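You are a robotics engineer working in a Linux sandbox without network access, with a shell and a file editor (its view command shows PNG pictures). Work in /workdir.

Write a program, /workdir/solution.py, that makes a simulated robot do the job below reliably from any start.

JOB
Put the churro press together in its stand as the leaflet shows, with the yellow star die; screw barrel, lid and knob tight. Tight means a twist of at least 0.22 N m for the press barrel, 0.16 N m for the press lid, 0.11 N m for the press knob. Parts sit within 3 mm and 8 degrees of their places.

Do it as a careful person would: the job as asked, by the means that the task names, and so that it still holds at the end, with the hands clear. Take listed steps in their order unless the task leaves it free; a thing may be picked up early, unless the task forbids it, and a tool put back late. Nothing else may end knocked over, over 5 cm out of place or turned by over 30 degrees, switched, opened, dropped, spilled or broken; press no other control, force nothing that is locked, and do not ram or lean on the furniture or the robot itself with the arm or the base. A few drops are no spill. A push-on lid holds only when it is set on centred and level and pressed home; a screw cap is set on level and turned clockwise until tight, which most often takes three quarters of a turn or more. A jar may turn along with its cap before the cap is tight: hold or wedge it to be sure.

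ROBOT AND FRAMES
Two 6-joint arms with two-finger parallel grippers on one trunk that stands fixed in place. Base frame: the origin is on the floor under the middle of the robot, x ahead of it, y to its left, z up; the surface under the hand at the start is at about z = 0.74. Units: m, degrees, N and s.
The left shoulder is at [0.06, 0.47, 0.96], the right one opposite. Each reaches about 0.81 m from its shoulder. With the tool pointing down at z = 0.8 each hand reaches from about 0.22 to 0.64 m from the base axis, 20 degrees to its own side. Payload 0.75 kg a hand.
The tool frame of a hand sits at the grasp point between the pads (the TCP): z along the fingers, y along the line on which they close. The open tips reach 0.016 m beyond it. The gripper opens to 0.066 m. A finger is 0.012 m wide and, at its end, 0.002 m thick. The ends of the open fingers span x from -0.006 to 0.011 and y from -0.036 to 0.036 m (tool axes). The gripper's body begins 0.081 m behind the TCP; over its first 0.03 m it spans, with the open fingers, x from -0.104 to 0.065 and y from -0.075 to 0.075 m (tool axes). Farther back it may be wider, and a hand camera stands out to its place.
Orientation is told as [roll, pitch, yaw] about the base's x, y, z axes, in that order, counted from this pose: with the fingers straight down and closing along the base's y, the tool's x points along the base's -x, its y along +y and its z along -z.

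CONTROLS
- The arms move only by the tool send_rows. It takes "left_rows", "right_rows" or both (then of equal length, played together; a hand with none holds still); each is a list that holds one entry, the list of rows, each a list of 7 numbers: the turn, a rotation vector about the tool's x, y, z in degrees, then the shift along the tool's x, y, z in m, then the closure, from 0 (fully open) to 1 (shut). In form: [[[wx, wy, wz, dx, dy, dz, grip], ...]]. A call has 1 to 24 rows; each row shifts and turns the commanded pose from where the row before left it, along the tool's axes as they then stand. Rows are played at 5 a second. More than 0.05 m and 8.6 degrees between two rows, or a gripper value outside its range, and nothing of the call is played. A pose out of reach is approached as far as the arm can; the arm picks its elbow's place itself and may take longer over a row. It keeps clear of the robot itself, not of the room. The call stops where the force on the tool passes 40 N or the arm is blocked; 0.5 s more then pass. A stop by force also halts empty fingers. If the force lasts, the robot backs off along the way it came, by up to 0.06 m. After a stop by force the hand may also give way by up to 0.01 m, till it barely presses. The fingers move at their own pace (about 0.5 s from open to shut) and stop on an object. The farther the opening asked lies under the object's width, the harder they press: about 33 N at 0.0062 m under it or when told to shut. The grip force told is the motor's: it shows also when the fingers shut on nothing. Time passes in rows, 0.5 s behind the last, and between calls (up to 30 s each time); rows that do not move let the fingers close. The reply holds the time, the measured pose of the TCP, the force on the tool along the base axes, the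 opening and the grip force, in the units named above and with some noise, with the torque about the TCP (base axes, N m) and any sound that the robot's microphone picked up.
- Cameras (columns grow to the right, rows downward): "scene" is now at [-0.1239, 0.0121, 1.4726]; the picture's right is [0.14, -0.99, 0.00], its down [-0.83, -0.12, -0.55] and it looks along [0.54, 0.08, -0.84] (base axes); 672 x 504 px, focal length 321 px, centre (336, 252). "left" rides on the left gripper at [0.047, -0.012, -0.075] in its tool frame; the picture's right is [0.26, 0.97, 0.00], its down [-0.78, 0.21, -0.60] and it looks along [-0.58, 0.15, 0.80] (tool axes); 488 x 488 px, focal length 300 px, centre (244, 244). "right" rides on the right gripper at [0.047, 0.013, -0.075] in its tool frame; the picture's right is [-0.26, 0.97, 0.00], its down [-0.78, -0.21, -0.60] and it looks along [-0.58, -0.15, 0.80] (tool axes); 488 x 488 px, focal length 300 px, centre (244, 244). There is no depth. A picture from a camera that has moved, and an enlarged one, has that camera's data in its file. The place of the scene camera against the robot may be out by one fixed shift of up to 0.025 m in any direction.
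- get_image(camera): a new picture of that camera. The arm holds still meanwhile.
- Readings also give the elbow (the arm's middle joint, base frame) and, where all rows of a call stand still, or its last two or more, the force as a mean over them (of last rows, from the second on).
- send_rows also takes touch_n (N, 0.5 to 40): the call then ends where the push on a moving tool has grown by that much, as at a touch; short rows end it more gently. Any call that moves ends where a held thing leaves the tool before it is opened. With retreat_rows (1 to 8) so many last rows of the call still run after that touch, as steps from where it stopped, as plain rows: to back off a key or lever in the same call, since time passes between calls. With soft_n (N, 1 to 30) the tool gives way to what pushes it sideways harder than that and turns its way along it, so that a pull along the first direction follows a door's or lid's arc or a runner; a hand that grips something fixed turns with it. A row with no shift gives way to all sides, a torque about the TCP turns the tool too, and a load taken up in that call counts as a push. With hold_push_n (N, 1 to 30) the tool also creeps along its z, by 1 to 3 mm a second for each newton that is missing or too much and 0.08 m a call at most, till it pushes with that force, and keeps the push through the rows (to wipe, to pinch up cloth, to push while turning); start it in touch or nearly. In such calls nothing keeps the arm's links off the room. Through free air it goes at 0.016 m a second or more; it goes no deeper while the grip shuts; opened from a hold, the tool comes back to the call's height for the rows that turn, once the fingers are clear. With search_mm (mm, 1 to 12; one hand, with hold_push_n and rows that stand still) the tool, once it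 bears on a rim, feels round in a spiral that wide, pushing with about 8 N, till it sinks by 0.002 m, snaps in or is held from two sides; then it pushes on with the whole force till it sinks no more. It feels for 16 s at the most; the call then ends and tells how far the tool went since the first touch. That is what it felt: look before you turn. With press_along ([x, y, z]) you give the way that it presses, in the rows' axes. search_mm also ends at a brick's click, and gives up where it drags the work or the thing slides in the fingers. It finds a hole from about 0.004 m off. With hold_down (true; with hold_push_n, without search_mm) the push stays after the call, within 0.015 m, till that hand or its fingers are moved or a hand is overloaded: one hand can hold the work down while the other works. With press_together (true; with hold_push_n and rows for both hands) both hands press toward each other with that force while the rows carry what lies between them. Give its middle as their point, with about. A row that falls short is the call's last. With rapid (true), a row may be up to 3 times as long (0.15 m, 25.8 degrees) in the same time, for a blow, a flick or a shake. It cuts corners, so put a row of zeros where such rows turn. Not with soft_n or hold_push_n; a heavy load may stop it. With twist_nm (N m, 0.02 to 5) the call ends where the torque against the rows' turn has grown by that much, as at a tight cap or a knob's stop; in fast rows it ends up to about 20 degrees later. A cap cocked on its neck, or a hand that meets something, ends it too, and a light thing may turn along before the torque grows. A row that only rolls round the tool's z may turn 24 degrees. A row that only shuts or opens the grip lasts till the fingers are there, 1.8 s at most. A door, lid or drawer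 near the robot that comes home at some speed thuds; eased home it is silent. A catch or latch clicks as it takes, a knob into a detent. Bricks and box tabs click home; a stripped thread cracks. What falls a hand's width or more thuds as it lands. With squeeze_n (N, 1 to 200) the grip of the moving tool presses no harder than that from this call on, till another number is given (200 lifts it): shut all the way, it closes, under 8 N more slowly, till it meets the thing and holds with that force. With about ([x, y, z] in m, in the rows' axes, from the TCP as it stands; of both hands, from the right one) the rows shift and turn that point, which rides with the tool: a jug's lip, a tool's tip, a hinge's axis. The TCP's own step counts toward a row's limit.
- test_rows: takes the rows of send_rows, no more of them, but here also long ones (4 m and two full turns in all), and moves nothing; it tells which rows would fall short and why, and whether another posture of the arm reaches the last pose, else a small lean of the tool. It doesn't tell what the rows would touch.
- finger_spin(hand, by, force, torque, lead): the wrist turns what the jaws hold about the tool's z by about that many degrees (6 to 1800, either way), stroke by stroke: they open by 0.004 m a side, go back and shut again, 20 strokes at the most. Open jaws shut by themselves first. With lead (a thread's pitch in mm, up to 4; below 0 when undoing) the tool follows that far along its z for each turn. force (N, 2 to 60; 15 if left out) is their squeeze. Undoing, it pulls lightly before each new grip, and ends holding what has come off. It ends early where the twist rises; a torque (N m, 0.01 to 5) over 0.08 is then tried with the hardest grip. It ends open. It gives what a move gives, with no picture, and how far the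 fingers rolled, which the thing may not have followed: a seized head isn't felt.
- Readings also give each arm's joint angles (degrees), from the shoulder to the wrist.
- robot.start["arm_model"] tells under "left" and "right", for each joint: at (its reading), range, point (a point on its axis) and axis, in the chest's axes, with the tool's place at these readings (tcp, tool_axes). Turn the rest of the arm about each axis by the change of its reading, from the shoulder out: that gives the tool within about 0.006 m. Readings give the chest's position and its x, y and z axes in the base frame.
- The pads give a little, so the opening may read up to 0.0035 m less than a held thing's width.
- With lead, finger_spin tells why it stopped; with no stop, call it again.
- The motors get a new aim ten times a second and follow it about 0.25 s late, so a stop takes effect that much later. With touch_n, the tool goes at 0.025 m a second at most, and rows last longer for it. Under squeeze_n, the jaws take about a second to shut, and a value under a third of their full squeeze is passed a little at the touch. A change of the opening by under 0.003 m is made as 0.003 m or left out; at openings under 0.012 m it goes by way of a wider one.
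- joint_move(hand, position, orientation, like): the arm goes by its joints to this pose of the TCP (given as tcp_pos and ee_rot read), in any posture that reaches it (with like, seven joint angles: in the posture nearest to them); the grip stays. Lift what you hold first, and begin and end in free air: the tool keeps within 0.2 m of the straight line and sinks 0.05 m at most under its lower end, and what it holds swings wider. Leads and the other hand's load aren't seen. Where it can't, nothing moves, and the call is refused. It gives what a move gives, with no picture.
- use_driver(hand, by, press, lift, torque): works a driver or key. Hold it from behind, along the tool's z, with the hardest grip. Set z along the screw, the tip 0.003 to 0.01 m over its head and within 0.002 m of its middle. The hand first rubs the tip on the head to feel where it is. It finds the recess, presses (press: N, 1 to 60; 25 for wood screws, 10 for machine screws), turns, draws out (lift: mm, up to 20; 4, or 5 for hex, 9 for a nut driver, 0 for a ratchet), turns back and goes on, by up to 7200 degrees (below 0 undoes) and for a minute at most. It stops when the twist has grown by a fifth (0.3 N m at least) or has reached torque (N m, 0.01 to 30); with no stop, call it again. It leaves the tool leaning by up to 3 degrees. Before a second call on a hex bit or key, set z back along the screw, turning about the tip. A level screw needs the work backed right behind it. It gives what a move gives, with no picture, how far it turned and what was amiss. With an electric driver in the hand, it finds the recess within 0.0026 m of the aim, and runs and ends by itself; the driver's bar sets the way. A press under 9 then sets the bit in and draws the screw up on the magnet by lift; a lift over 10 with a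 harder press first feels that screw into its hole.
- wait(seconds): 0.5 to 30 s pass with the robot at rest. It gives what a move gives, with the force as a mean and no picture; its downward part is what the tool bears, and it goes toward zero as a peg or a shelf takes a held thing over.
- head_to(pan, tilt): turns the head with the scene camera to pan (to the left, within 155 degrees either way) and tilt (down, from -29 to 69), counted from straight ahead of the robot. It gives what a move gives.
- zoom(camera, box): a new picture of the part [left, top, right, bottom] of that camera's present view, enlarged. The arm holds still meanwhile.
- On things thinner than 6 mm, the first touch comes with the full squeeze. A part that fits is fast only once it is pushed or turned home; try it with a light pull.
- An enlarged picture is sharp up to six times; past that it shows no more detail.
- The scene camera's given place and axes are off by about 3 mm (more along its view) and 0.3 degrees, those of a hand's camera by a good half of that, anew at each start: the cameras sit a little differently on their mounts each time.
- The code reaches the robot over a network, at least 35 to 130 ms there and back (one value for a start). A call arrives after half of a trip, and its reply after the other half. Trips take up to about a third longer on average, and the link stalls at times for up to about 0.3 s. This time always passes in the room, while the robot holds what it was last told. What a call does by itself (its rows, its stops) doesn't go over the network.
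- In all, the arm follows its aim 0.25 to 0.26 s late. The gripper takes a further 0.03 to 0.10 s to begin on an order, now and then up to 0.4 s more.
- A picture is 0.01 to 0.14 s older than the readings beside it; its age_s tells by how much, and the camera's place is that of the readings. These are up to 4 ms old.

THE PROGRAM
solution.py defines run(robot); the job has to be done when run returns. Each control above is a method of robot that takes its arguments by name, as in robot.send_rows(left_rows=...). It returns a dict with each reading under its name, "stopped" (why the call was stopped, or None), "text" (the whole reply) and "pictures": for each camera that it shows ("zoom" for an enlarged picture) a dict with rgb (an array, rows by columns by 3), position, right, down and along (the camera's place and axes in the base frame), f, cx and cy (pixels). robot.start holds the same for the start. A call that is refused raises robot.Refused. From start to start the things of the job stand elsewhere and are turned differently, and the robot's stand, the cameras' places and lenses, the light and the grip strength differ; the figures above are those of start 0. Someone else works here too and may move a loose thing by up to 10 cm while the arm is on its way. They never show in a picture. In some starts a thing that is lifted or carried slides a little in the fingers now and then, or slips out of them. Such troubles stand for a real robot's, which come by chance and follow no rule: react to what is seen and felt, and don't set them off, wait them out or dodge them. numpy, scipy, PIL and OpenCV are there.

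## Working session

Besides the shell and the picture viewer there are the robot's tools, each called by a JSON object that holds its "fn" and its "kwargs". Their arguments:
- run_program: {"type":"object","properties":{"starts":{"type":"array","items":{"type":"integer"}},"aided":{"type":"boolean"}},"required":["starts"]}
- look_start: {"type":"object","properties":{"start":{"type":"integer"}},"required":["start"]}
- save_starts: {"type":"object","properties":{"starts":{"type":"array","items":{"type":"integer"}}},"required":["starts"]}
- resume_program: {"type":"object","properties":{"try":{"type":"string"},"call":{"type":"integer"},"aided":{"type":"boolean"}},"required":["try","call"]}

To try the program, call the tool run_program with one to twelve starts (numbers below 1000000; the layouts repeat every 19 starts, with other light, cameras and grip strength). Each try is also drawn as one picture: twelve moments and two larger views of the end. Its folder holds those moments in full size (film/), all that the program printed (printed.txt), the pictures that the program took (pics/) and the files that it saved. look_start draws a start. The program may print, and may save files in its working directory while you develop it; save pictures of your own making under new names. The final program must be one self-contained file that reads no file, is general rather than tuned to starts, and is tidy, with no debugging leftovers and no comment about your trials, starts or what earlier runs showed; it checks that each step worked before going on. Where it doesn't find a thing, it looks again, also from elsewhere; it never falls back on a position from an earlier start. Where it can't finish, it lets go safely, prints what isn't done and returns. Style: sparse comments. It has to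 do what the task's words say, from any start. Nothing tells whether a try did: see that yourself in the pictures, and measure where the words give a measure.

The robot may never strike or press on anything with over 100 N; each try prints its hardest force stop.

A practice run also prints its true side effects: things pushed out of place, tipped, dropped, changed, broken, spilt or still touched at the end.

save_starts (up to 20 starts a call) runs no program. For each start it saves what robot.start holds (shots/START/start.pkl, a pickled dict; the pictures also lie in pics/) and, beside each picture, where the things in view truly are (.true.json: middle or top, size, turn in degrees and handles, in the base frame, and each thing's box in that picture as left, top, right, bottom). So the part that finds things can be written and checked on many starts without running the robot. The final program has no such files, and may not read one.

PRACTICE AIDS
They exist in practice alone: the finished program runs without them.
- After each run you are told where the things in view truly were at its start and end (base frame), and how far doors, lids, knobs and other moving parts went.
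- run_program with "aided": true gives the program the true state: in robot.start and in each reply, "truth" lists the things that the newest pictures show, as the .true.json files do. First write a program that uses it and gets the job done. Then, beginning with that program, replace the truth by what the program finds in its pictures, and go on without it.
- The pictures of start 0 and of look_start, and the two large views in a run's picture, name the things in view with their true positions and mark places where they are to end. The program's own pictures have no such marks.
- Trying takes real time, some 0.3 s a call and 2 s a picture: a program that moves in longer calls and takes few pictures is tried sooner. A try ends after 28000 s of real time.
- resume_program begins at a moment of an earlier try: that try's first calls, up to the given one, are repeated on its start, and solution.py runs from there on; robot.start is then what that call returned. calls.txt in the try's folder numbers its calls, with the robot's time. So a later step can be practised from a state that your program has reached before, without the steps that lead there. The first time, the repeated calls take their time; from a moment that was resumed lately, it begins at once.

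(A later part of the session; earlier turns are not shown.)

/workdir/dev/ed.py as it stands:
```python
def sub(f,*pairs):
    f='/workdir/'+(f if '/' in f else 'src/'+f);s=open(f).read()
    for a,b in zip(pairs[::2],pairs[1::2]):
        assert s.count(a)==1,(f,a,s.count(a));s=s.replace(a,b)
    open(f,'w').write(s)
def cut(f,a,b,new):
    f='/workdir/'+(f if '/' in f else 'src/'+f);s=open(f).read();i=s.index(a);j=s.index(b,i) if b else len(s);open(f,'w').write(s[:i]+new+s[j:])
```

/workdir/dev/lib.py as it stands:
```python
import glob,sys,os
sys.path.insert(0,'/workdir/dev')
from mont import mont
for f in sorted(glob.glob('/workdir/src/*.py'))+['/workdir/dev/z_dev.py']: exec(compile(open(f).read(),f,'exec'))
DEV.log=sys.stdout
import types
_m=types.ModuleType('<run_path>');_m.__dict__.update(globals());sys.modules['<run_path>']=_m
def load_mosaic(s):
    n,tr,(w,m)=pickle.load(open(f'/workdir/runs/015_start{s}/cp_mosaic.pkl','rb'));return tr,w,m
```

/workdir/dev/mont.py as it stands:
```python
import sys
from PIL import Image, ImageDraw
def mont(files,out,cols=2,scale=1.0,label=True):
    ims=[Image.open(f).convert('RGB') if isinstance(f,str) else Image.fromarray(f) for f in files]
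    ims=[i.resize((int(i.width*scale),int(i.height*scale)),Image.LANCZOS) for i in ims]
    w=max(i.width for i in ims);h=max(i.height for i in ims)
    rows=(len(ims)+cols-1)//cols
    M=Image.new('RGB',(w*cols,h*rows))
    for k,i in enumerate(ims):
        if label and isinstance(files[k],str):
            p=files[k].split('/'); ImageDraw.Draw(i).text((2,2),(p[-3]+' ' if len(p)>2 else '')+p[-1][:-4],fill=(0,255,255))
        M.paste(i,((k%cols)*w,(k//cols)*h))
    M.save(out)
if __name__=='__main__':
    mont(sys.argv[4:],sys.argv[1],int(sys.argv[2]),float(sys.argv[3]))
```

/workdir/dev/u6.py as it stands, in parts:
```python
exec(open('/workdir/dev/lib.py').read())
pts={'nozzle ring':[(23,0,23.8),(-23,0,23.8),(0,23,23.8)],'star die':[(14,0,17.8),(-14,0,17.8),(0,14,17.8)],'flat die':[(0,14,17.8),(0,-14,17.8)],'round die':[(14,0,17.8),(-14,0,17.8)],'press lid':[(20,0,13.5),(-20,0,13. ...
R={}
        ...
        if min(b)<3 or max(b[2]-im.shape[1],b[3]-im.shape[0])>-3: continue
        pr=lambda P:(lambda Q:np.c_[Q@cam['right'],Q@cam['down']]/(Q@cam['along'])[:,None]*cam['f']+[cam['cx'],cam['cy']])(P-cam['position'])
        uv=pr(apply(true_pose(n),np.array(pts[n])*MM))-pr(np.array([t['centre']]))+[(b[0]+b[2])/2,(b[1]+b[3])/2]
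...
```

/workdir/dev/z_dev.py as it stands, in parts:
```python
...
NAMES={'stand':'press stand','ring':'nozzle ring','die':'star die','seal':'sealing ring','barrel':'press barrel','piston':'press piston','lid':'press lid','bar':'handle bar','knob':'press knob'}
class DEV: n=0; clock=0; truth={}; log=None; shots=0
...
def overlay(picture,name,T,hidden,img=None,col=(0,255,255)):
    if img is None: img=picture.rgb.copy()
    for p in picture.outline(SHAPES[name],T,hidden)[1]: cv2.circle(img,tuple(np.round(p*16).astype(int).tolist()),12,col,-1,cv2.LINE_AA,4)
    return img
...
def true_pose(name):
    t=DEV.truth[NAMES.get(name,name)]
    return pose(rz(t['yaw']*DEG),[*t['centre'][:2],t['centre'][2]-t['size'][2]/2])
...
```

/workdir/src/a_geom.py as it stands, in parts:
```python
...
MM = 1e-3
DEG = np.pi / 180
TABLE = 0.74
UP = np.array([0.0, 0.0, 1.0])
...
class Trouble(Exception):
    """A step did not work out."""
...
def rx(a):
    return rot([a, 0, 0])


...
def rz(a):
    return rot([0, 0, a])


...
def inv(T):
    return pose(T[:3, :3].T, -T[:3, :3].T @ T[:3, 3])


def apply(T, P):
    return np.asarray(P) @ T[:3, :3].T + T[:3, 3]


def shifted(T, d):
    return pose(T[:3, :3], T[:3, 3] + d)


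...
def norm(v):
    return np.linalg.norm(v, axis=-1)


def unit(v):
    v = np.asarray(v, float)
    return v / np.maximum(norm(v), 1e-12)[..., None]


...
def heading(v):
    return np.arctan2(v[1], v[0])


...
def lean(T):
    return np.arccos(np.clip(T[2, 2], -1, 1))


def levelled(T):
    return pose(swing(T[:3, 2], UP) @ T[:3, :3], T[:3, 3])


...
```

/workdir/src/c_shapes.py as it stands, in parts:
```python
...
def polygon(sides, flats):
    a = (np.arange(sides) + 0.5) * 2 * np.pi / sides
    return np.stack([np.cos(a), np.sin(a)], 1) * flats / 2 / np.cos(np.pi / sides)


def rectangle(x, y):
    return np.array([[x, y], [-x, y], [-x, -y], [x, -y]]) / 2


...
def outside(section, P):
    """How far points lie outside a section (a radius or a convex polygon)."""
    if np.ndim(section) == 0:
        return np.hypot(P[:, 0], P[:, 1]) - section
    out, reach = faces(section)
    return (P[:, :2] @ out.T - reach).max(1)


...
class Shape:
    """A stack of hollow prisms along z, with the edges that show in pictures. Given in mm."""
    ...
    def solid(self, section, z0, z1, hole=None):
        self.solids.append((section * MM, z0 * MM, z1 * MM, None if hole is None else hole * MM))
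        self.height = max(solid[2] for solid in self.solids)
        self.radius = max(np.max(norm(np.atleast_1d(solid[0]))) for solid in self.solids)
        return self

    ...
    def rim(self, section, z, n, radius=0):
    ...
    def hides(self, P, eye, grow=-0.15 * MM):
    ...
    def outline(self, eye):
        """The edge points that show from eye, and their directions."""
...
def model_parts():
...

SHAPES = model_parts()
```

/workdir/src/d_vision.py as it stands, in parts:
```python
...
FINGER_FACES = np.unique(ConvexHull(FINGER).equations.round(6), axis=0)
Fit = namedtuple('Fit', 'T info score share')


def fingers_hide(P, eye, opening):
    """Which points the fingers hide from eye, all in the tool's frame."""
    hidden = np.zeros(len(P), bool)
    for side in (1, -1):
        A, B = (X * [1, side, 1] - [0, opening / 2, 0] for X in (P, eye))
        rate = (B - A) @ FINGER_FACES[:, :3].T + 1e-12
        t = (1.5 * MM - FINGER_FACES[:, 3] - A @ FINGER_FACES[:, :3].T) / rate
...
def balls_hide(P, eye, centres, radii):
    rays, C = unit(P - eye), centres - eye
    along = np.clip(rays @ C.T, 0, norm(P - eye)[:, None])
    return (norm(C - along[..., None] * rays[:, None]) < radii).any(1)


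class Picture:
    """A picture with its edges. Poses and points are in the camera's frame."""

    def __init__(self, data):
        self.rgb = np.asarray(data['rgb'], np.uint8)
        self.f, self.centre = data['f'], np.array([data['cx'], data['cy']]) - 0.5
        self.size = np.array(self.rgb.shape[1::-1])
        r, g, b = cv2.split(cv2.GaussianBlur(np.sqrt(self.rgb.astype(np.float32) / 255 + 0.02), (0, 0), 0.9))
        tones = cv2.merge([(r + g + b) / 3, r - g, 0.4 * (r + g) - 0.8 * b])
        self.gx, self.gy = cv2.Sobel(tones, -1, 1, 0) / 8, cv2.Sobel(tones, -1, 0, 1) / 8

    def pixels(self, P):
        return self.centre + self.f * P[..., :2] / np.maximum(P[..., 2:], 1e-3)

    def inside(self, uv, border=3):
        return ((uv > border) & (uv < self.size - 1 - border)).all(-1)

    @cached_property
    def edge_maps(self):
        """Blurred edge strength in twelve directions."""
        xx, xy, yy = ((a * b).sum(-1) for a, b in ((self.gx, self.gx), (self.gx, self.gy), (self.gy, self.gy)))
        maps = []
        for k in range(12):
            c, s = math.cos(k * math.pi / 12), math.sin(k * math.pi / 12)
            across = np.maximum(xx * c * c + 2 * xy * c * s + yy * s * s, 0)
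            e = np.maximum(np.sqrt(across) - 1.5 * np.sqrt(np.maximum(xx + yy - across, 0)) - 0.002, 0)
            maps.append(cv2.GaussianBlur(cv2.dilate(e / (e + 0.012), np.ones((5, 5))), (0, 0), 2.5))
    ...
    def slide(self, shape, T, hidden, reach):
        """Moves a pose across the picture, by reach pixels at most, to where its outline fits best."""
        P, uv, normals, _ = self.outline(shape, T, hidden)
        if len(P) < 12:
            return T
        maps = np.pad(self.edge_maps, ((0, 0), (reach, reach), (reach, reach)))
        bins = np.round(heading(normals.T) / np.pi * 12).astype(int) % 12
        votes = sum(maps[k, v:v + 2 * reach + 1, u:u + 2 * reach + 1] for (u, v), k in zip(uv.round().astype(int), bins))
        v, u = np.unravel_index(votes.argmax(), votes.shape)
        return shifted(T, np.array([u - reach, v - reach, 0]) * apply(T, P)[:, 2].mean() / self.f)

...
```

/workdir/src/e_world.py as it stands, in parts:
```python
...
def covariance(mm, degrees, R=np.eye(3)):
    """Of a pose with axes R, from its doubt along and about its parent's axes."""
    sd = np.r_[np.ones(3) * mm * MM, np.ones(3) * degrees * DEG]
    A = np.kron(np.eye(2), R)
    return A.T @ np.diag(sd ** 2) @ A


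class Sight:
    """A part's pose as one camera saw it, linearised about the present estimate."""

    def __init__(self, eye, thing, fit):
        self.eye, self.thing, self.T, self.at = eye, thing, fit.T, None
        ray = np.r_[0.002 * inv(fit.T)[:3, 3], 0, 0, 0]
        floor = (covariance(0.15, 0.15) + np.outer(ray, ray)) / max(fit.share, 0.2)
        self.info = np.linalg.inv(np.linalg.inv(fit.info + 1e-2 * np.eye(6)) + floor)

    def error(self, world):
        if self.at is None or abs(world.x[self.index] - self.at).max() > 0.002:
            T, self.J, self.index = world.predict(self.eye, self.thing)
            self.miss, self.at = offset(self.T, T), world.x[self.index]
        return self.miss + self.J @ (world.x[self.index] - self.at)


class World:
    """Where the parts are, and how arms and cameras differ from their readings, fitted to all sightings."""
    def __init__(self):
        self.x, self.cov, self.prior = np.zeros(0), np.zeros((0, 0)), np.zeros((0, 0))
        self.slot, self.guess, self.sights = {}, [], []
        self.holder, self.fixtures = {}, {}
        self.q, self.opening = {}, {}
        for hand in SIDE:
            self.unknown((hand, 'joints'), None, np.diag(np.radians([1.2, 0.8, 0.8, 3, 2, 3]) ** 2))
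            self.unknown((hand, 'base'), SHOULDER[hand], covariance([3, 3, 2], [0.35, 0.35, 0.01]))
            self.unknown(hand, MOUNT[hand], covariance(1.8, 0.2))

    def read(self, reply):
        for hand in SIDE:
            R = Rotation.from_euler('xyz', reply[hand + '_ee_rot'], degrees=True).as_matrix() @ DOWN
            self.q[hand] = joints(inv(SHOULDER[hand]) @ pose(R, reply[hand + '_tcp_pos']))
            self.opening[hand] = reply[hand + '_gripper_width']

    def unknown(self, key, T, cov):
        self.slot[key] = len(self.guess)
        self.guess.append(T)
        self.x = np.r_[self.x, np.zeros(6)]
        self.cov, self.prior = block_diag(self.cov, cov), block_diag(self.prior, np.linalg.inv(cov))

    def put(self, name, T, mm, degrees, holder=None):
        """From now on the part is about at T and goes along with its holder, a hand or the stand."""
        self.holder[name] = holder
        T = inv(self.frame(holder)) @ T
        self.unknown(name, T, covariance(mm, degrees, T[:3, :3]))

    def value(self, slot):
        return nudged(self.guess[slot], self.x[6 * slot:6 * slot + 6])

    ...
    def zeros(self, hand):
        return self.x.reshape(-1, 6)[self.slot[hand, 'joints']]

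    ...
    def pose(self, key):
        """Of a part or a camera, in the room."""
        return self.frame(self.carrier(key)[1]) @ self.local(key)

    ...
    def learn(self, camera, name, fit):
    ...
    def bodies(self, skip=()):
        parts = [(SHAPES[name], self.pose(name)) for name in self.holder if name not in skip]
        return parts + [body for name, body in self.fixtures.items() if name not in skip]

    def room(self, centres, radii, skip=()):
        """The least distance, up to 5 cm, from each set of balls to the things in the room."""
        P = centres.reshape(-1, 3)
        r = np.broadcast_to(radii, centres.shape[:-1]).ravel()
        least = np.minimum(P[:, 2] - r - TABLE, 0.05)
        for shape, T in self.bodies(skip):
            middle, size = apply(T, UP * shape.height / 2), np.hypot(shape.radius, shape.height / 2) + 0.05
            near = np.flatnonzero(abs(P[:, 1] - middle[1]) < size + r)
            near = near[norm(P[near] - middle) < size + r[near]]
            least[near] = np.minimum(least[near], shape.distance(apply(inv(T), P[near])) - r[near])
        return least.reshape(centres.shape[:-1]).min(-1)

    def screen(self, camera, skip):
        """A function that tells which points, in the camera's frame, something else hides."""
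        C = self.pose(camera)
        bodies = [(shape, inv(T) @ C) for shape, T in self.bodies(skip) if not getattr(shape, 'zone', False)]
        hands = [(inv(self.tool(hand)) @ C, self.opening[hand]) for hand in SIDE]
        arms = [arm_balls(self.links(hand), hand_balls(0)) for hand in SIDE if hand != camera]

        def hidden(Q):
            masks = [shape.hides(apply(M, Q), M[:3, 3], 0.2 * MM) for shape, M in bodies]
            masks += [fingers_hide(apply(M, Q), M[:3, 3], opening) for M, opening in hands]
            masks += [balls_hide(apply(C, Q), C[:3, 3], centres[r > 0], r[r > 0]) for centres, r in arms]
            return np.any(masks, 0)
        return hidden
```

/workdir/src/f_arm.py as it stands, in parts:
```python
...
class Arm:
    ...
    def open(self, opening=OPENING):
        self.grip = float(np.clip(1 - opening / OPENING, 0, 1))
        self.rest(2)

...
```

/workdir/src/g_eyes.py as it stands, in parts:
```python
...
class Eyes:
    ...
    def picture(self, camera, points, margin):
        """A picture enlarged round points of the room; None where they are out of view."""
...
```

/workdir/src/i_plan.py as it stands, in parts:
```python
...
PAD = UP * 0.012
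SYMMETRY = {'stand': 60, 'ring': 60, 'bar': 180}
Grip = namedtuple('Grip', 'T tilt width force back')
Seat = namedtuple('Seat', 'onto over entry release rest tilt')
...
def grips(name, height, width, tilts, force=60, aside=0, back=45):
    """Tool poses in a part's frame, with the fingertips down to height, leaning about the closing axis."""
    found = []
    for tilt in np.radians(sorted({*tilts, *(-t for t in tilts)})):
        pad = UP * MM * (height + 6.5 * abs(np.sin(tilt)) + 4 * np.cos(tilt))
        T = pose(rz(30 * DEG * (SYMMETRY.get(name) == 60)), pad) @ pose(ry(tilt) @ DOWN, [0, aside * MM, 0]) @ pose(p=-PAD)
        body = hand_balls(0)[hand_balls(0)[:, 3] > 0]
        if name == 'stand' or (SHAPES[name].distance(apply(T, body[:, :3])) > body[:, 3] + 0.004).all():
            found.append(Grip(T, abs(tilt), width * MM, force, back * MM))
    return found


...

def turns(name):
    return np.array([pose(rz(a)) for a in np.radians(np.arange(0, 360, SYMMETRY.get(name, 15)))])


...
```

```bash
cd /workdir && cp -r src dev/src_old2 && python3 - <<'E'
exec(open('dev/ed.py').read())
sub('c_shapes.py','''SHAPES = model_parts()
''','''def model_others(die):
    tray = Shape().solid(rectangle(259, 199), 0, 5.5).solid(rectangle(258, 198), 0, 16.5, rectangle(249, 189))
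    tray.rim(rectangle(260, 200), 18, 24, 3).rim(rectangle(248, 188), 6, 24).rim(rectangle(260, 200), 0, 24)
    holders = {name: Shape().solid(r, 0, z, hole).rim(r, z, 48).rim(hole, z, 48).rim(r, 0, 48).rim(hole, 0, 48)
               for name, r, hole, z in (('piston holder', 22, 18, 10), ('die holder', 15, 12, 12.7))}
    return {'tray': tray, 'second tray': tray, 'green die': die, 'white die': die, **holders}


SHAPES = model_parts()
SHAPES.update(model_others(SHAPES['die']))
SYMMETRY = {'stand': 180, 'ring': 60, 'bar': 180, 'tray': 180, 'second tray': 180}
HEAVY = ('stand', 'tray', 'second tray')
''')
sub('i_plan.py',"SYMMETRY = {'stand': 60, 'ring': 60, 'bar': 180}\n","HEXAGONS = ('stand', 'ring')\n","(SYMMETRY.get(name) == 60)","(name in HEXAGONS)",
"np.arange(0, 360, SYMMETRY.get(name, 15)))])","np.arange(0, 360, step))])","def turns(name):\n","def turns(name):\n    step = 60 if name in HEXAGONS else SYMMETRY.get(name, 15)\n")
sub('d_vision.py',"Fit = namedtuple('Fit', 'T info score share')\n",'''Fit = namedtuple('Fit', 'T info score share')

# Ranges of hue, saturation and value.
COLOURS = {'red': ((-15, 20), (0.45, 1), (0.08, 1)), 'yellow': ((36, 60), (0.62, 1), (0.2, 1)),
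           'green': ((90, 150), (0.34, 1), (0.1, 1)), 'blue': ((195, 250), (0.2, 1), (0.05, 1)),
           'white': ((-60, 300), (0, 0.36), (0.45, 1)), 'dark': ((-60, 300), (0, 0.5), (0, 0.52)),
           'steel': ((-60, 300), (0, 0.48), (0, 1)), 'wood': ((22, 50), (0.38, 0.74), (0.22, 1)),
           'pale green': ((52, 140), (0.08, 0.38), (0.25, 1))}
''',
'''    @cached_property
    def edge_maps(self):''','''    def index(self, P):
        uv = np.clip(self.pixels(P) + 0.5, 0, self.size - 1).astype(int)
        return uv[..., 1], uv[..., 0]

    def coloured(self, colour, P):
        if colour not in self.masks:
            hsv = cv2.cvtColor(cv2.blur(self.rgb, (3, 3)).astype(np.float32) / 255, cv2.COLOR_RGB2HSV)
            hsv[..., 0] = (hsv[..., 0] + 60) % 360 - 60
            self.masks[colour] = cv2.inRange(hsv, *zip(*COLOURS[colour])) > 0
        return self.masks[colour][self.index(P)]

    @cached_property
    def edge_maps(self):''',"self.size = np.array(self.rgb.shape[1::-1])","self.size, self.masks = np.array(self.rgb.shape[1::-1]), {}")
open('src/dd_find.py','w').write('''# ----------------------------------------------------------------- finding

Look = namedtuple('Look', 'colour points tilts score')
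CELL = 0.0035
GRID = np.stack(np.meshgrid(np.arange(0.16, 0.95, CELL), np.arange(-0.75, 0.9, CELL), [TABLE], indexing='ij'), -1)[:, :, 0]


def circle(radius, z):
    return MM * np.c_[unit(polygon(8, 1))[[0, 4, 2, 6, 1, 5, 3, 7]] * radius, np.ones(8) * z]


# Each thing's colour, points that show it, the tilts at which it may rest, and the least score of a true fit.
LOOKS = {
    'stand': Look('dark', circle(64, 24), (0,), 0.6),
    'tray': Look('pale green', circle((115, 85), 6), (0,), 0.5),
    'second tray': Look('pale green', circle((115, 85), 6), (0,), 0.5),
    'piston': Look('white', circle(12, 14), (0, 94), 0.55),
    'barrel': Look('steel', circle(8, np.linspace(15, 115, 8)), (0, 90, 180), 0.55),
    'ring': Look('red', circle(23, 18), (0, 180, 90, 20), 0.6),
    'lid': Look('red', circle(19, 9), (0, 20, 180, 155), 0.55),
    'die': Look('yellow', circle(15, 16), (0, 42, 20, 180), 0.6),
    'seal': Look('blue', circle(18.9, 2), (0, 20), 0.55),
    'knob': Look('dark', circle(8, 20), (0, 70, 180), 0.55),
    'bar': Look('wood', circle((55, 4), 12), (0, 90), 0.6),
    'green die': Look('green', circle(15, 16), (0,), 0.65),
    'white die': Look('white', circle(15, 16), (0,), 0.7),
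    'piston holder': Look('wood', circle(20, 8), (0,), 0.75),
    'die holder': Look('wood', circle(13.5, 10), (0,), 0.75),
}


def likely_poses(picture, C, name, tilt, spots):
    """Poses in the room at which a thing's colour and edges show best to a camera at C."""
    shape, look, M, found = SHAPES[name], LOOKS[name], inv(C), []
    tilted = pose(rx(tilt)) @ pose(rz(30 * DEG * (name == 'ring')), -UP * shape.height / 2)
    skin = apply(tilted, shape.skin())
    size = norm(skin[:, :2]).max()
    for yaw in np.arange(0, DEG * (360 if tilt else SYMMETRY.get(name, 1)), min(1.3 * CELL / size, 20 * DEG)):
        rest = pose(rz(yaw), UP * (0.004 * (name not in HEAVY) - skin[:, 2].min())) @ tilted
        left, misses = spots, 0
        for point in apply(rest, look.points):
            misses = misses + ~picture.coloured(look.colour, apply(M, left + point))
            left, misses = left[misses < 3], misses[misses < 3]
        cells = left[:, :2] // (0.03 + 1.5 * size) @ [1, 100]
        for cell in np.unique(cells):
            here = left[cells == cell]
            P, _, normals, _ = picture.outline(shape, M @ shifted(rest, here.mean(0)), lambda Q: Q[:, 2] < 0.02)
            if len(P) > 20:
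                few = np.linspace(0, len(P) - 1, 48).astype(int)
                rows, columns = picture.index(apply(M, here[:, None] + apply(rest, P[few])))
                votes = picture.edge_maps[direction_bins(normals[few]), rows, columns].mean(1)
                found.append((votes.max(), shifted(rest, here[votes.argmax()])))
    best = []
    for _, T in sorted(found, key=lambda entry: -entry[0]):
        if len(best) < 8 and all(norm(apply(T, look.points) - apply(B, look.points)).max() > 0.012 for B in best):
            best.append(T)
    return best


def shows_colour(picture, name, T, hidden):
    P = apply(T, LOOKS[name].points)
    P = P[picture.inside(picture.pixels(P)) & ~hidden(P)]
    return picture.coloured(LOOKS[name].colour, P).sum() >= len(P) / 2


def search(picture, world, camera, name):
    """The best fit of a thing anywhere on the table, or None."""
    C, hidden, shape = world.pose(camera), world.screen(camera, [name]), SHAPES[name]
    spots = GRID[(GRID[..., 0] < 0.72) & picture.inside(picture.pixels(apply(inv(C), GRID)))]
    for other in world.holder:
        if SHAPES[other] is shape:
            spots = spots[norm(spots - world.pose(other)[:3, 3]) > shape.radius]
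    doubt = ([4, 4, 15], [0.3, 0.3, 3]) if name in HEAVY else (5, 5)
    best, merit = None, LOOKS[name].score
    for tilt in np.radians(LOOKS[name].tilts):
        for T in likely_poses(picture, C, name, tilt, spots):
            fit = picture.fit(shape, inv(C) @ T, hidden, covariance(*doubt, T[:3, :3]), (7, 5, 4, 3, 2, 2))
            worth = fit.score * fit.share ** 0.25 - 0.03 * (tilt > 0)
            note_candidate(name, tilt, C, fit, worth)
            if worth > merit and shows_colour(picture, name, fit.T, hidden):
                best, merit = fit, worth
        if merit > 0.85:
            break
    return best


''')
sub('d_vision.py',"bins = np.round(heading(normals.T) / np.pi * 12).astype(int) % 12","bins = direction_bins(normals)","class Picture:","def direction_bins(normals):\n    return np.round(heading(normals.T) / np.pi * 12).astype(int) % 12\n\n\nclass Picture:")
sub('e_world.py','''    def value(self, slot):''','''    def lay(self, name, T):
        """The thing rests by itself, about at T."""
        if name in HEAVY:
            self.put(name, pose(levelled(T)[:3, :3], [*T[:2, 3], TABLE]), [30, 30, 0.1], [0.05, 0.05, 10])
        elif lean(T) < 4 * DEG:
            self.put(name, levelled(T), [30, 30, 6], [1, 1, 10])
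        else:
            self.put(name, T, [30, 30, 6], 8)

    def value(self, slot):''',"self.holder, self.fixtures = {}, {}","self.holder, self.fixtures = {}, {'trunk': TRUNK}","class Sight:","TRUNK = Shape().solid(rectangle(600, 1400), 0, 105), pose(p=[-0.13, 0, TABLE])\n\n\nclass Sight:")
open('dev/z_dev.py','a').write('''CAND=[]
def note_candidate(name,tilt,C,fit,worth): CAND.append((worth,tilt,C@fit.T,fit))
''')
E
cat > dev/u7.py <<'E'
exec(open('/workdir/dev/lib.py').read())
TN=dict(NAMES,**{'green die':'flat die','white die':'round die'})
for s in map(int,sys.argv[1:]):
    tr,w0,m=load_mosaic(s);p=Picture(m['scene']);w=World();w.q,w.opening=w0.q,w0.opening;d=m['scene']
    w.unknown('scene',pose(Rotation.from_matrix(np.stack([d['right'],d['down'],d['along']],1)).as_matrix(),d['position']),covariance(12,.35))
    img=p.rgb.copy();o=[];t0=time.time();off=0
    for n in LOOKS:
        CAND.clear();t=time.time();fit=search(p,w,'scene',n);t=time.time()-t
        if fit is None: o.append('%s NONE(%.2f)'%(n,max([c[0] for c in CAND]+[0])));continue
        T=w.pose('scene')@fit.T;mid=lambda T:apply(T,UP*SHAPES[n].height/2)
        rival=max([c[0] for c in CAND if norm(c[2][:3,3]-T[:3,3])>.025]+[0])
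        w.lay(n,T);w.learn('scene',n,fit);overlay(p,n,fit.T,w.screen('scene',[n]),img);e=''
        if TN.get(n) in tr:
            e=mid(w.pose(n))-tr[TN[n]]['centre']
            if n=='stand': off=e
            e=e-off;e='' if norm(e)<.01 and abs(lean(T)/DEG-tr[TN[n]]['tilt'])<5 else ' ERR %s %.0f/%d'%((e/MM).round(),lean(T)/DEG,tr[TN[n]]['tilt'])
        o.append('%s %.2f/%.2f%s%s'%(n[:3]+n[-2:],max(c[0] for c in CAND if c[3] is fit),rival,e,' %.0fs'%t if t>3 else ''))
    print(s,'%.0fs'%(time.time()-t0),' | '.join(o).replace('0.','.'));cv2.imwrite('v/m%d.png'%s,img[...,::-1])
E
python3 dev/u7.py 3 0 5 6 7 > /tmp/o1 & python3 dev/u7.py 9 10 11 12 16; wait; cat /tmp/o1
```

```text
9 119s stand .94/.00 14s | traay .68/.62 12s | secay .62/.43 12s | pison .84/.49 24s | barel .78/.74 39s | rinng .86/.32 | lidid .90/.32 | dieie .95/.42 | seaal .65/.00 ERR [-2.  1. -2.] 6/0 3s | knoob .86/.66 | barar .90/.72 11s | greie .88/.00 | whiie .95/.37 | piston holder NONE(.68) | dieer .77/.47
10 129s stand .94/.00 10s | traay .60/.40 12s | secay .65/.25 9s | piston NONE(.46) | barel .69/.68 31s | rinng .91/.26 | lidid .91/.32 | dieie .98/.39 | seaal .96/.00 | knoob .78/.72 ERR [ 8. -3. -.] 61/0 13s | barar .78/.63 28s | greie .96/.00 | whiie .98/.40 | piston holder NONE(.56) | die holder NONE(.47)
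11 104s stand .94/.00 15s | traay .57/.45 6s | second tray NONE(.46) | pison .76/.40 20s | barel .80/.66 30s | rinng .88/.30 | lidid .93/.21 | dieie .89/.31 | seaal .56/.00 ERR [ 1.  2. -4.] 20/0 | knoob .81/.77 12s | barar .89/.71 10s | greie .88/.00 | whiie .98/.69 | piston holder NONE(.47) | dieer .89/.31
12 115s stand .96/.00 15s | traay .66/.62 7s | secay .56/.44 8s | pison .78/.49 18s | barel .84/.66 39s | rinng .85/.36 7s | lidid .92/.42 | dieie .87/.32 | seaal .55/.00 ERR [-. -2. -6.] 20/0 | knoob .74/.68 ERR [1. -6. -3.] 79/0 12s | barar .93/.61 5s | greie .88/.00 | whiie .98/.72 | piston holder NONE(.43) | die holder NONE(.36)
16 48s stand .96/.00 5s | traay .59/.58 | secay .58/.41 | pison .83/.46 10s | barel .80/.72 18s | rinng .88/.30 | lidid .97/.35 | dieie .91/.34 | seaal .68/.00 ERR [ 1.  2. -4.] 13/0 | knoob .68/.47 ERR [-2. 569.  -3.] 4/0 6s | barar .89/.59 5s | greie .92/.00 | whiie .98/.47 | piston holder NONE(.31) | dieer .90/.47
3 101s stand .96/.00 9s | traay .65/.64 10s | secay .54/.52 12s | pison .81/.47 26s | barel .79/.73 31s | rinng .87/.29 | lidid .97/.30 | dieie .90/.37 | seaal .82/.00 ERR [-.  1. -3.] 6/0 | knoob .88/.71 | barar .88/.50 9s | greie .90/.00 | whiie .95/.40 | piser .77/.35 | die holder NONE(.50)
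0 103s stand .95/.00 12s | traay .64/.60 6s | secay .55/.39 4s | pison .84/.42 ERR [-9.  2.  6.] 1/0 21s | barel .80/.62 32s | rinng .88/.32 | lidid .95/.23 | dieie .92/.43 3s | seaal .79/.00 ERR [ 3.  1. -3.] 6/0 | knoob .79/.69 ERR [-3. -2. -1.] 6/0 12s | barar .91/.62 9s | greie .93/.00 | whiie .98/.39 | piston holder NONE(.42) | dieer .89/.46
5 61s stand .97/.00 7s | traay .61/.60 6s | secay .60/.36 | pison .82/.46 25s | barel .89/.40 | rinng .93/.29 | lidid .95/.24 | dieie .96/.39 | seaal .91/.00 | knoob .81/.77 ERR [ 4. -2.  1.] 53/0 8s | barar .94/.63 9s | greie .72/.00 ERR [-2. -1.  1.] 13/0 | whiie .99/.68 | piston holder NONE(.60) | dieer .97/.37
6 84s stand .94/.00 12s | traay .67/.62 11s | secay .62/.40 | pison .83/.45 20s | barel .83/.75 25s | rinng .87/.25 | lidid .96/.34 | dieie .94/.36 | seaal .84/.00 | knoob .87/.81 | barar .92/.51 9s | greie .96/.00 | whiie .99/.70 | piser .75/.35 | die holder NONE(.64)
7 111s stand .96/.00 7s | traay .62/.62 12s | secay .62/.40 6s | piston NONE(.47) | barel .73/.64 30s | rinng .87/.32 | lidid .96/.29 | dieie .86/.57 4s | seaal .74/.00 ERR [-.  1. -3.] 6/0 | knoob .67/.67 ERR [ 3. -3.  4.] 56/0 10s | barar .93/.62 11s | greie .89/.00 | whiie .97/.60 | piston holder NONE(.66) | dieer .88/.46
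```

```bash
cd /workdir && cat > dev/u8.py <<'E'
exec(open('/workdir/dev/lib.py').read())
L=[]
for a in sys.argv[1:]:
    s,n,k=a.split(':');s,k=int(s),int(k);n=NAMES.get(n,n)
    tr,w,m=load_mosaic(s);p=Picture(m['scene']);u,v=p.pixels(apply(inv(w.pose('scene')),tr[n]['centre'])).astype(int)
    L.append(cv2.resize(cv2.imread('v/m%d.png'%s)[v-k:v+k,u-k:u+k],(400,400),interpolation=cv2.INTER_CUBIC))
cv2.imwrite('v/a.png',np.vstack([np.hstack(L[i:i+4]) for i in range(0,len(L),4)]))
E
python3 dev/u8.py "11:barrel tray:230" "3:nozzle tray:250" 12:seal:50 9:seal:50 12:knob:45 16:knob:70 5:knob:45 10:barrel:130
```

```text
(no output)
```

View /workdir/v/a.png

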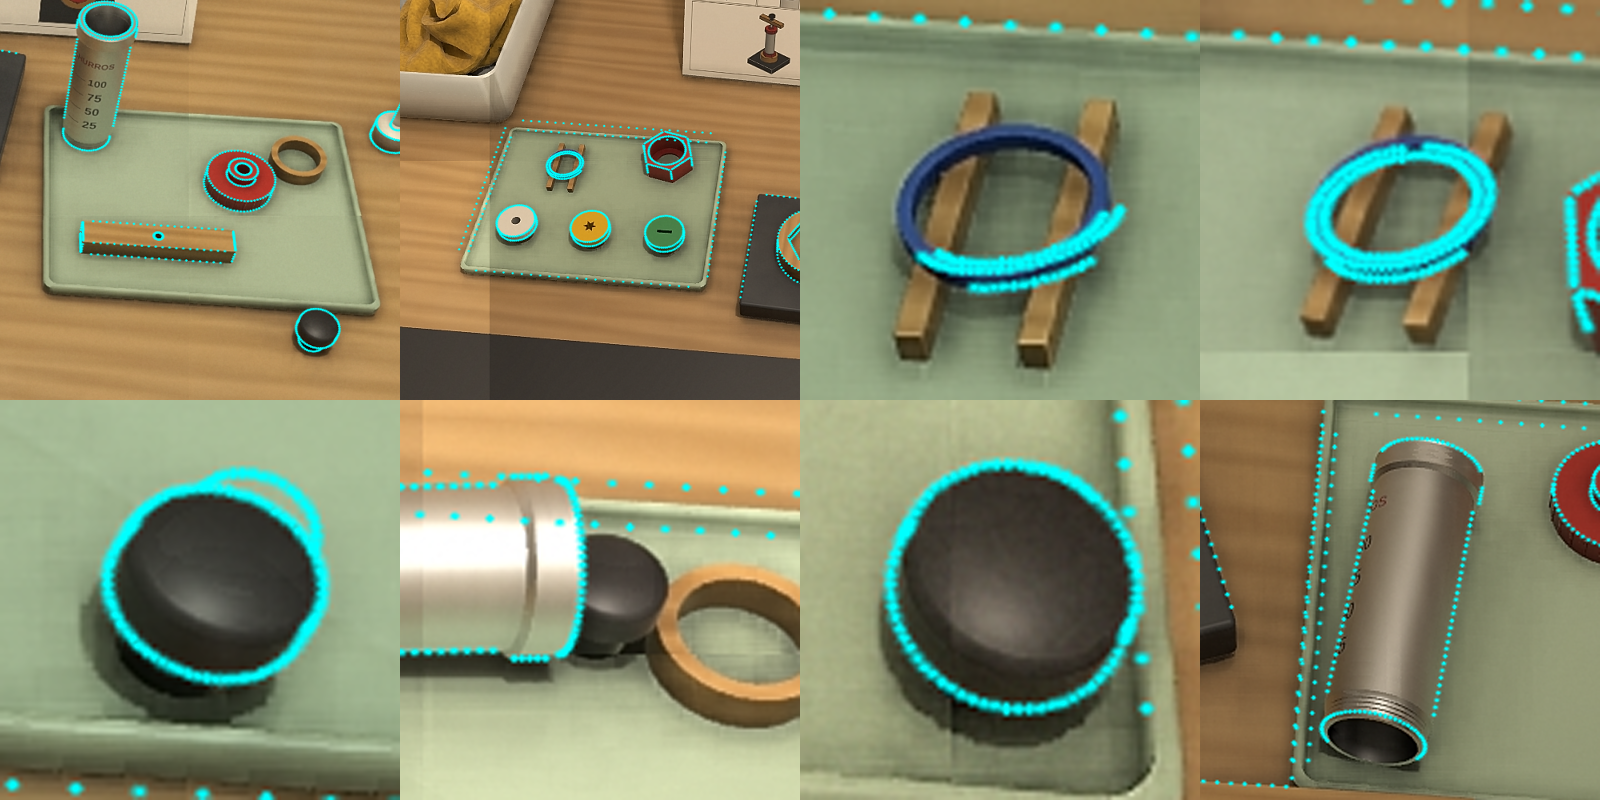

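```bash
cd /workdir && export OPENBLAS_NUM_THREADS=1 && cat > dev/u9.py <<'E'
exec(open('/workdir/dev/lib.py').read())
L=[]
for s in (3,12):
    tr,w,m=load_mosaic(s);DEV.truth=tr;p=Picture(m['scene']);C=w.pose('scene');print(tr['nozzle tray'],tr['barrel tray']['size'])
    d=np.mean([w.pose(n)[:3,3]-true_pose(n)[:3,3] for n in('ring','stand','bar')],0)
    for n,z in(('barrel tray',.016),('nozzle tray',.016)):
        X,Y=np.meshgrid(np.arange(.12,-.12,-.0005),np.arange(.15,-.15,-.0005),indexing='ij')
        uv=p.pixels(apply(inv(C),np.stack([X,Y,0*X+z],-1)+true_pose(n)[:3,3]+d)).astype('f')
        o=cv2.remap(p.rgb,uv,None,cv2.INTER_CUBIC)
        for i in range(0,600,20):
            for j in range(0,480,20): cv2.circle(o,(i,j),2 if i%100==0 and j%100==40 else 0,(0,0,255),-1)
        L.append(o)
cv2.imwrite('v/a.png',np.vstack([np.hstack(L[i:i+2]) for i in range(0,len(L),2)])[...,::-1])
E
python3 dev/u9.py
```

```text
{'name': 'nozzle tray', 'centre': [0.388, 0.23, 0.749], 'size': [0.26, 0.2, 0.018], 'yaw': -90.0, 'tilt': 0, 'foot_top_z': [0.74, 0.758], 'n': 82} [0.26, 0.2, 0.018]
{'name': 'nozzle tray', 'centre': [0.488, 0.23, 0.749], 'size': [0.26, 0.2, 0.018], 'yaw': -90.0, 'tilt': 0, 'foot_top_z': [0.74, 0.758], 'n': 1} [0.26, 0.2, 0.018]
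```

View /workdir/v/a.png

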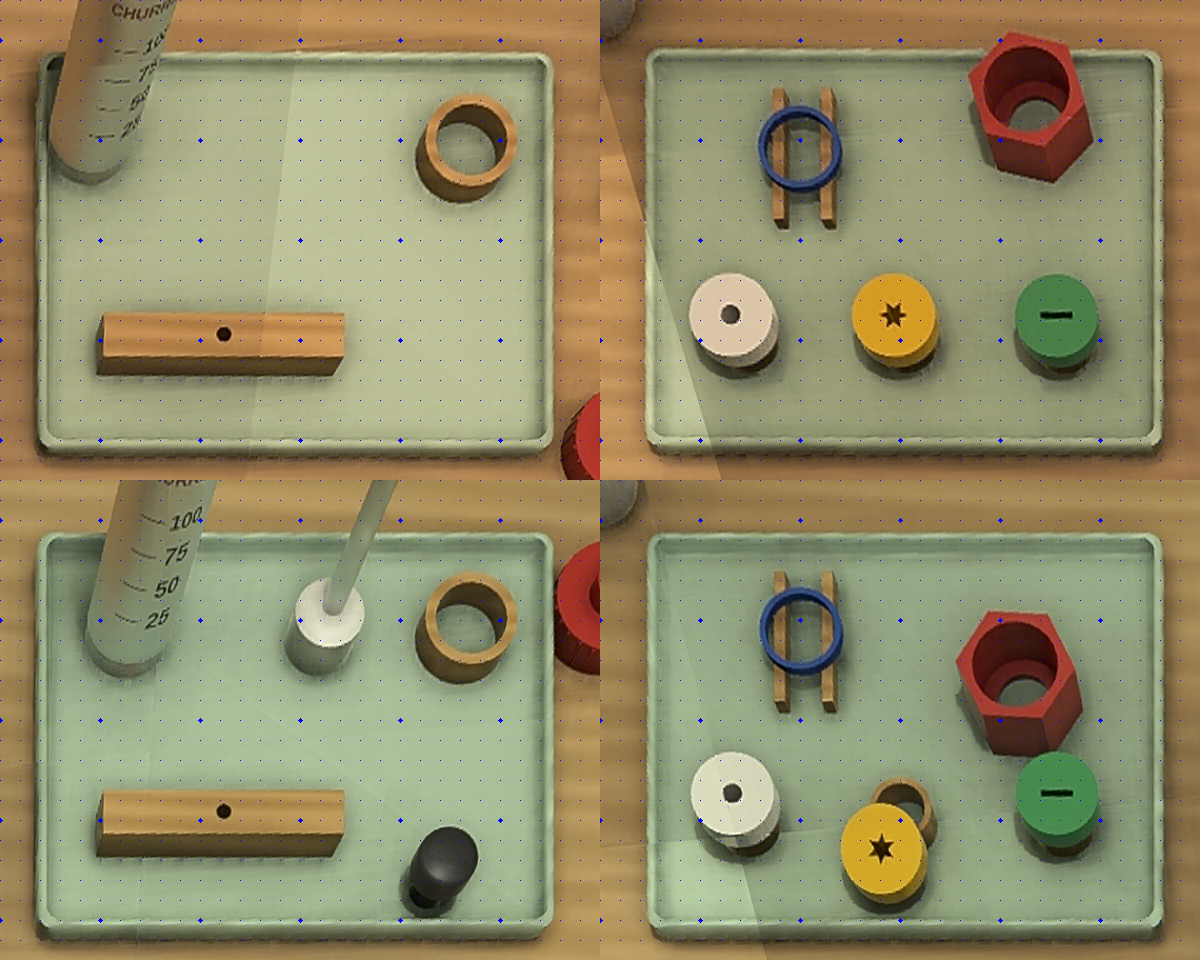

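```bash
cd /workdir && export OPENBLAS_NUM_THREADS=1 && python3 - <<'E'
exec(open('dev/ed.py').read())
cut('c_shapes.py',"    tray = Shape()","    holders =",'''    tray = Shape().solid(rectangle(256, 196), 0, 4).solid(rectangle(257, 197), 0, 11, rectangle(250, 190))
    tray.rim(rectangle(259, 199), 12, 30, 2.5).rim(rectangle(249, 189), 11, 14).rim(rectangle(257, 197), 0, 20)
''')
sub('c_shapes.py',"('piston holder', 22, 18, 10), ('die holder', 15, 12, 12.7)","('piston holder', 22.8, 18.8, 12), ('die holder', 15.2, 12.2, 12)")
sub('e_world.py','''            masks = [shape.hides(apply(M, Q), M[:3, 3], 0.2 * MM) for shape, M in bodies]
''','''            near = balls_hide(Q, np.zeros(3), middles, sizes).any(0)
            masks = [shape.hides(apply(M, Q), M[:3, 3], 0.2 * MM) for (shape, M), ok in zip(bodies, near) if ok]
''',"centres[r > 0], r[r > 0]) for","centres[r > 0], r[r > 0]).any(1) for",
'''        bodies = [(shape, inv(T) @ C) for shape, T in self.bodies(skip) if not getattr(shape, 'zone', False)]
''','''        bodies = [(shape, inv(T) @ C) for shape, T in self.bodies(skip)]
        middles = np.array([apply(inv(M), shape.middle) for shape, M in bodies])
        sizes = np.array([shape.size for shape, _ in bodies])
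''','''        parts = [(SHAPES[name], self.pose(name)) for name in self.holder if name not in skip]
        return parts + [body for name, body in self.fixtures.items() if name not in skip]
''','''        return [TRUNK] + [(SHAPES[name], self.pose(name)) for name in self.holder if name not in skip]
''',"self.holder, self.fixtures = {}, {'trunk': TRUNK}","self.holder, self.keep_out = {}, []",
'''        for shape, T in self.bodies(skip):
            middle, size = apply(T, UP * shape.height / 2), np.hypot(shape.radius, shape.height / 2) + 0.05''',
'''        for shape, T in self.bodies(skip) + self.keep_out:
            middle, size = apply(T, shape.middle), shape.size + 0.05''')
sub('c_shapes.py',"for solid in self.solids)\n        return self","for solid in self.solids)\n        self.middle, self.size = UP * self.height / 2, np.hypot(self.radius, self.height / 2)\n        return self")
sub('d_vision.py',"    return (norm(C - along[..., None] * rays[:, None]) < radii).any(1)","    return (C * C).sum(1) + along * (along - 2 * rays @ C.T) < radii ** 2")
cut('dd_find.py',"def likely_poses","def shows_colour",'''def disc(radius):
    return cv2.getStructuringElement(cv2.MORPH_ELLIPSE, (2 * round(radius / CELL) + 1,) * 2)


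def blobs(mask):
    """The convex outlines of a map's patches, largest first, as rows and columns."""
    outlines = cv2.findContours(mask.astype(np.uint8), cv2.RETR_EXTERNAL, cv2.CHAIN_APPROX_SIMPLE)[0]
    outlines = sorted(outlines, key=cv2.contourArea, reverse=True)
    return [cv2.approxPolyDP(cv2.convexHull(outline, clockwise=True), 1, True)[:, 0, ::-1] for outline in outlines]


def covered(world, camera, skip, height=0.0):
    """A map of what the robot and the known things hide from a camera."""
    coarse = GRID[1::3, 1::3] + UP * height
    mask = world.screen(camera, skip)(apply(inv(world.pose(camera)), coarse.reshape(-1, 3)))
    return cv2.resize(mask.reshape(coarse.shape[:2]).astype(np.float32), GRID.shape[1::-1]) > 0.5


class Ground:
    """Maps of the table from a picture of the scene: how far inside it and how far from anything a point is."""

    def __init__(self, picture, world):
        P = apply(inv(world.pose('scene')), GRID)
        seen = picture.inside(picture.pixels(P))
        top = (seen & (picture.coloured('wood', P) | picture.coloured('pale green', P))).astype(np.uint8)
        whole = cv2.morphologyEx(cv2.morphologyEx(top, cv2.MORPH_CLOSE, disc(0.01)), cv2.MORPH_OPEN, disc(0.015))
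        if not whole.any():
            raise Trouble('the table is not in view')
        table = cv2.fillConvexPoly(0 * top, blobs(whole)[0][:, ::-1].copy(), 1)
        self.inset = ndimage.distance_transform_edt(table) * CELL
        known = covered(world, 'scene', ['tray', 'second tray'])
        smooth = picture.edge_maps.max(0)[picture.index(P)] < 0.45
        self.room = ndimage.distance_transform_edt(table & top & smooth & ~known) * CELL
        bulky = cv2.morphologyEx(table & ~top & ~known, cv2.MORPH_OPEN, disc(0.035))
        self.open = (ndimage.distance_transform_edt(1 - table) * CELL < 0.06) & (GRID[..., 0] < 0.75)
        self.bulks = []
        if 'stand' in world.holder:
            self.open &= cv2.erode(bulky, disc(0.02)) == 0
            for corners in blobs(bulky):
                section = GRID[tuple(corners.T)]
                middle = section.mean(0)
                self.bulks.append((Shape().solid((section - middle)[:, :2] / MM, 0, 260), pose(p=middle)))


def likely_poses(picture, C, name, tilt, spots, blind):
    """Poses in the room at which a thing's colour and edges show best to a camera at C."""
    shape, look, M, found = SHAPES[name], LOOKS[name], inv(C), []
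    tilted = pose(rx(tilt)) @ pose(rz(30 * DEG * (name == 'ring')), -shape.middle)
    skin = apply(tilted, shape.skin())
    size = norm(skin[:, :2]).max()
    for yaw in np.arange(0, DEG * (360 if tilt else SYMMETRY.get(name, 1)), min(1.5 * CELL / size, 20 * DEG)):
        rest = pose(rz(yaw), UP * (0.007 * (name not in HEAVY) - skin[:, 2].min())) @ tilted
        left, misses = spots, -4 * blind
        for point in apply(rest, look.points):
            misses = misses + ~picture.coloured(look.colour, apply(M, left + point))
            left, misses = left[misses < 3], misses[misses < 3]
        cells = left[:, :2] // (0.03 + 2 * size) @ [1, 100]
        for cell in np.unique(cells):
            here = left[cells == cell]
            P, _, normals, _ = picture.outline(shape, M @ shifted(rest, here.mean(0)), lambda Q: Q[:, 2] < 0.02)
            if len(P) > 20:
                few = np.linspace(0, len(P) - 1, 40).astype(int)
                rows, columns = picture.index((here @ M[:3, :3].T)[:, None] + apply(M @ rest, P[few]))
                votes = picture.edge_maps[direction_bins(normals[few]), rows, columns].mean(1)
                found.append((votes.max(), shifted(rest, here[votes.argmax()])))
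    best = []
    for _, T in sorted(found, key=lambda entry: -entry[0]):
        if len(best) < 8 and all(norm(apply(T, look.points) - apply(B, look.points)).max() > 0.012 for B in best):
            best.append(T)
    return best


''')
cut('dd_find.py',"def search",None,'''def search(picture, world, camera, name, area):
    """The best fit of a thing anywhere in an area of the table, or None."""
    C, hidden, shape = world.pose(camera), world.screen(camera, [name]), SHAPES[name]
    area = area & picture.inside(picture.pixels(apply(inv(C), GRID))) & ~covered(world, camera, HEAVY, 0.035)
    for other in world.holder:
        if SHAPES[other] is shape:
            area &= norm(GRID - world.pose(other)[:3, 3]) > shape.radius
    blind = covered(world, camera, HEAVY)[area] * (name not in HEAVY)
    doubt = ([4, 4, 15], [0.3, 0.3, 3]) if name in HEAVY else ([5, 5, 2], 3)
    best, merit = None, LOOKS[name].score
    for tilt in np.radians(LOOKS[name].tilts):
        for T in likely_poses(picture, C, name, tilt, GRID[area], blind):
            fit = picture.fit(shape, inv(C) @ T, hidden, covariance(*doubt, T[:3, :3]), (7, 5, 4, 3, 2, 2))
            worth = fit.score * fit.share ** 0.25 - (tilt > 0) * (0.02 if shape.size > 0.05 else 0.12)
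            note_candidate(name, tilt, C, fit, worth)
            if worth > merit and shows_colour(picture, name, fit.T, hidden):
                best, merit = fit, worth
        if merit > 0.76:
            break
    return best


''')
sub('dev/u7.py',"fit=search(p,w,'scene',n)","fit=search(p,w,'scene',n,g.open)","        CAND.clear();","        if n in('stand','tray'): g=Ground(p,w)\n        CAND.clear();",
"    print(s,","""    g=Ground(p,w);top=p.rgb[p.index(apply(inv(w.pose('scene')),GRID))].copy();top[~g.open]//=3;top[(g.inset>0)&(g.inset<.005)]=(0,0,255);top[g.room>.035,2]=255
    for sh,T in g.bulks: top[abs(outside(sh.solids[0][0],(GRID-T[:3,3]).reshape(-1,3))).reshape(top.shape[:2])<.003]=(255,0,0)
    cv2.imwrite('v/g%d.png'%s,top[::-1,::-1,::-1])
    print(s,""")
E
python3 dev/u7.py 3 0 5 6 7 > /tmp/o1 & python3 dev/u7.py 9 10 11 12 16; wait; cat /tmp/o1; python3 -c "
import cv2,numpy as np
L=[cv2.imread('v/g%d.png'%s) for s in (0,5,6,7,9,10,11,12,16)];cv2.imwrite('v/a.png',np.vstack([np.hstack(L[i:i+3]) for i in (0,3,6)]))"
```

```text
9 18s stand .94/.00 | traay .94/.87 | secay .87/.47 | pison .84/.47 | barel .78/.73 7s | rinng .85/.23 | lidid .89/.30 | dieie .96/.36 | seaal .66/.08 | knoob .86/.67 | barar .89/.38 3s | greie .90/.17 | whiie .95/.64 | piston holder NONE(.60) | dieer .76/.42
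10 23s stand .94/.00 | traay .79/.71 | secay .71/.53 | pison .61/.45 5s | barel .64/.63 ERR [235.  82.   8.] 86/89 8s | rinng .87/.27 | lidid .95/.35 | dieie .97/.38 | seaal .58/.00 ERR [-1.  1. -1.] 14/0 | knoob .82/.63 | barar .85/.54 | greie .96/.10 | whiie .98/.53 | piston holder NONE(.63) | die holder NONE(.38)
11 10s stand .94/.00 | traay .84/.83 | secay .83/.36 | pison .76/.28 | barel .77/.39 | rinng .88/.28 | lidid .90/.25 | dieie .94/.33 | seaal .79/.24 | knoob .77/.76 | barar .88/.55 3s | greie .91/.12 | whiie .98/.55 | piston holder NONE(.61) | dieer .89/.64
12 11s stand .96/.00 | traay .84/.79 | secay .79/.38 | pison .79/.48 | barel .81/.49 | rinng .83/.30 | lidid .93/.33 | dieie .93/.40 | seaal .86/.20 | knoob .85/.65 | barar .89/.37 3s | greie .94/.12 | whiie .98/.54 | piston holder NONE(.63) | dieer .77/.43
16 21s stand .96/.00 | traay .89/.81 | secay .81/.47 | pison .83/.30 | barel .84/.69 6s | rinng .88/.29 | lidid .97/.34 | dieie .93/.38 | seaal .66/.00 ERR [-3.  . -1.] 7/0 | knoob .70/.67 4s | barar .90/.32 4s | greie .92/.06 | whiie .98/.52 | piston holder NONE(.49) | dieer .90/.42
3 11s stand .96/.00 | traay .87/.85 | secay .85/.61 | pison .81/.32 | barel .80/.45 | rinng .87/.29 | lidid .97/.36 | dieie .94/.47 | seaal .78/.17 | knoob .88/.71 | barar .88/.51 4s | greie .91/.00 | whiie .95/.68 | piston holder NONE(.71) | die holder NONE(.55)
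0 11s stand .95/.00 | traay .91/.89 | secay .89/.48 | pison .84/.33 ERR [-1.   3.   6.] 1/0 | barel .81/.37 | rinng .88/.28 | lidid .89/.15 | dieie .83/.53 | seaal .79/.20 | knoob .78/.74 ERR [-167.  492.    4.] 2/0 | barar .90/.36 3s | greie .93/.14 | whiie .98/.60 | piston holder NONE(.55) | die holder NONE(.69)
5 9s stand .96/.00 | traay .87/.76 | secay .76/.38 | pison .82/.33 | barel .89/.38 | rinng .88/.29 | lidid .94/.29 | dieie .96/.42 | seaal .87/.18 | knoob .80/.79 | barar .99/.50 3s | greie .94/.00 | whiie .99/.59 | piston holder NONE(.50) | die holder NONE(.63)
6 10s stand .94/.00 | traay .88/.80 | secay .80/.49 | pison .83/.31 | barel .83/.40 | rinng .87/.26 | lidid .90/.37 | dieie .97/.48 | seaal .61/.00 ERR [-1.  1. -1.] 11/0 | knoob .87/.81 | barar .91/.67 3s | greie .96/.00 | whiie .99/.62 | piston holder NONE(.66) | dieer .90/.46
7 22s stand .96/.00 | traay .91/.79 | secay .79/.48 | pison .77/.31 | barel .75/.66 9s | rinng .88/.33 | lidid .96/.31 | dieie .89/.52 | seaal .78/.22 | knoob .68/.68 ERR [ 58. 573.   2.] 3/0 | barar .89/.43 4s | greie .96/.00 | whiie .97/.74 | piston holder NONE(.58) | die holder NONE(.49)
```

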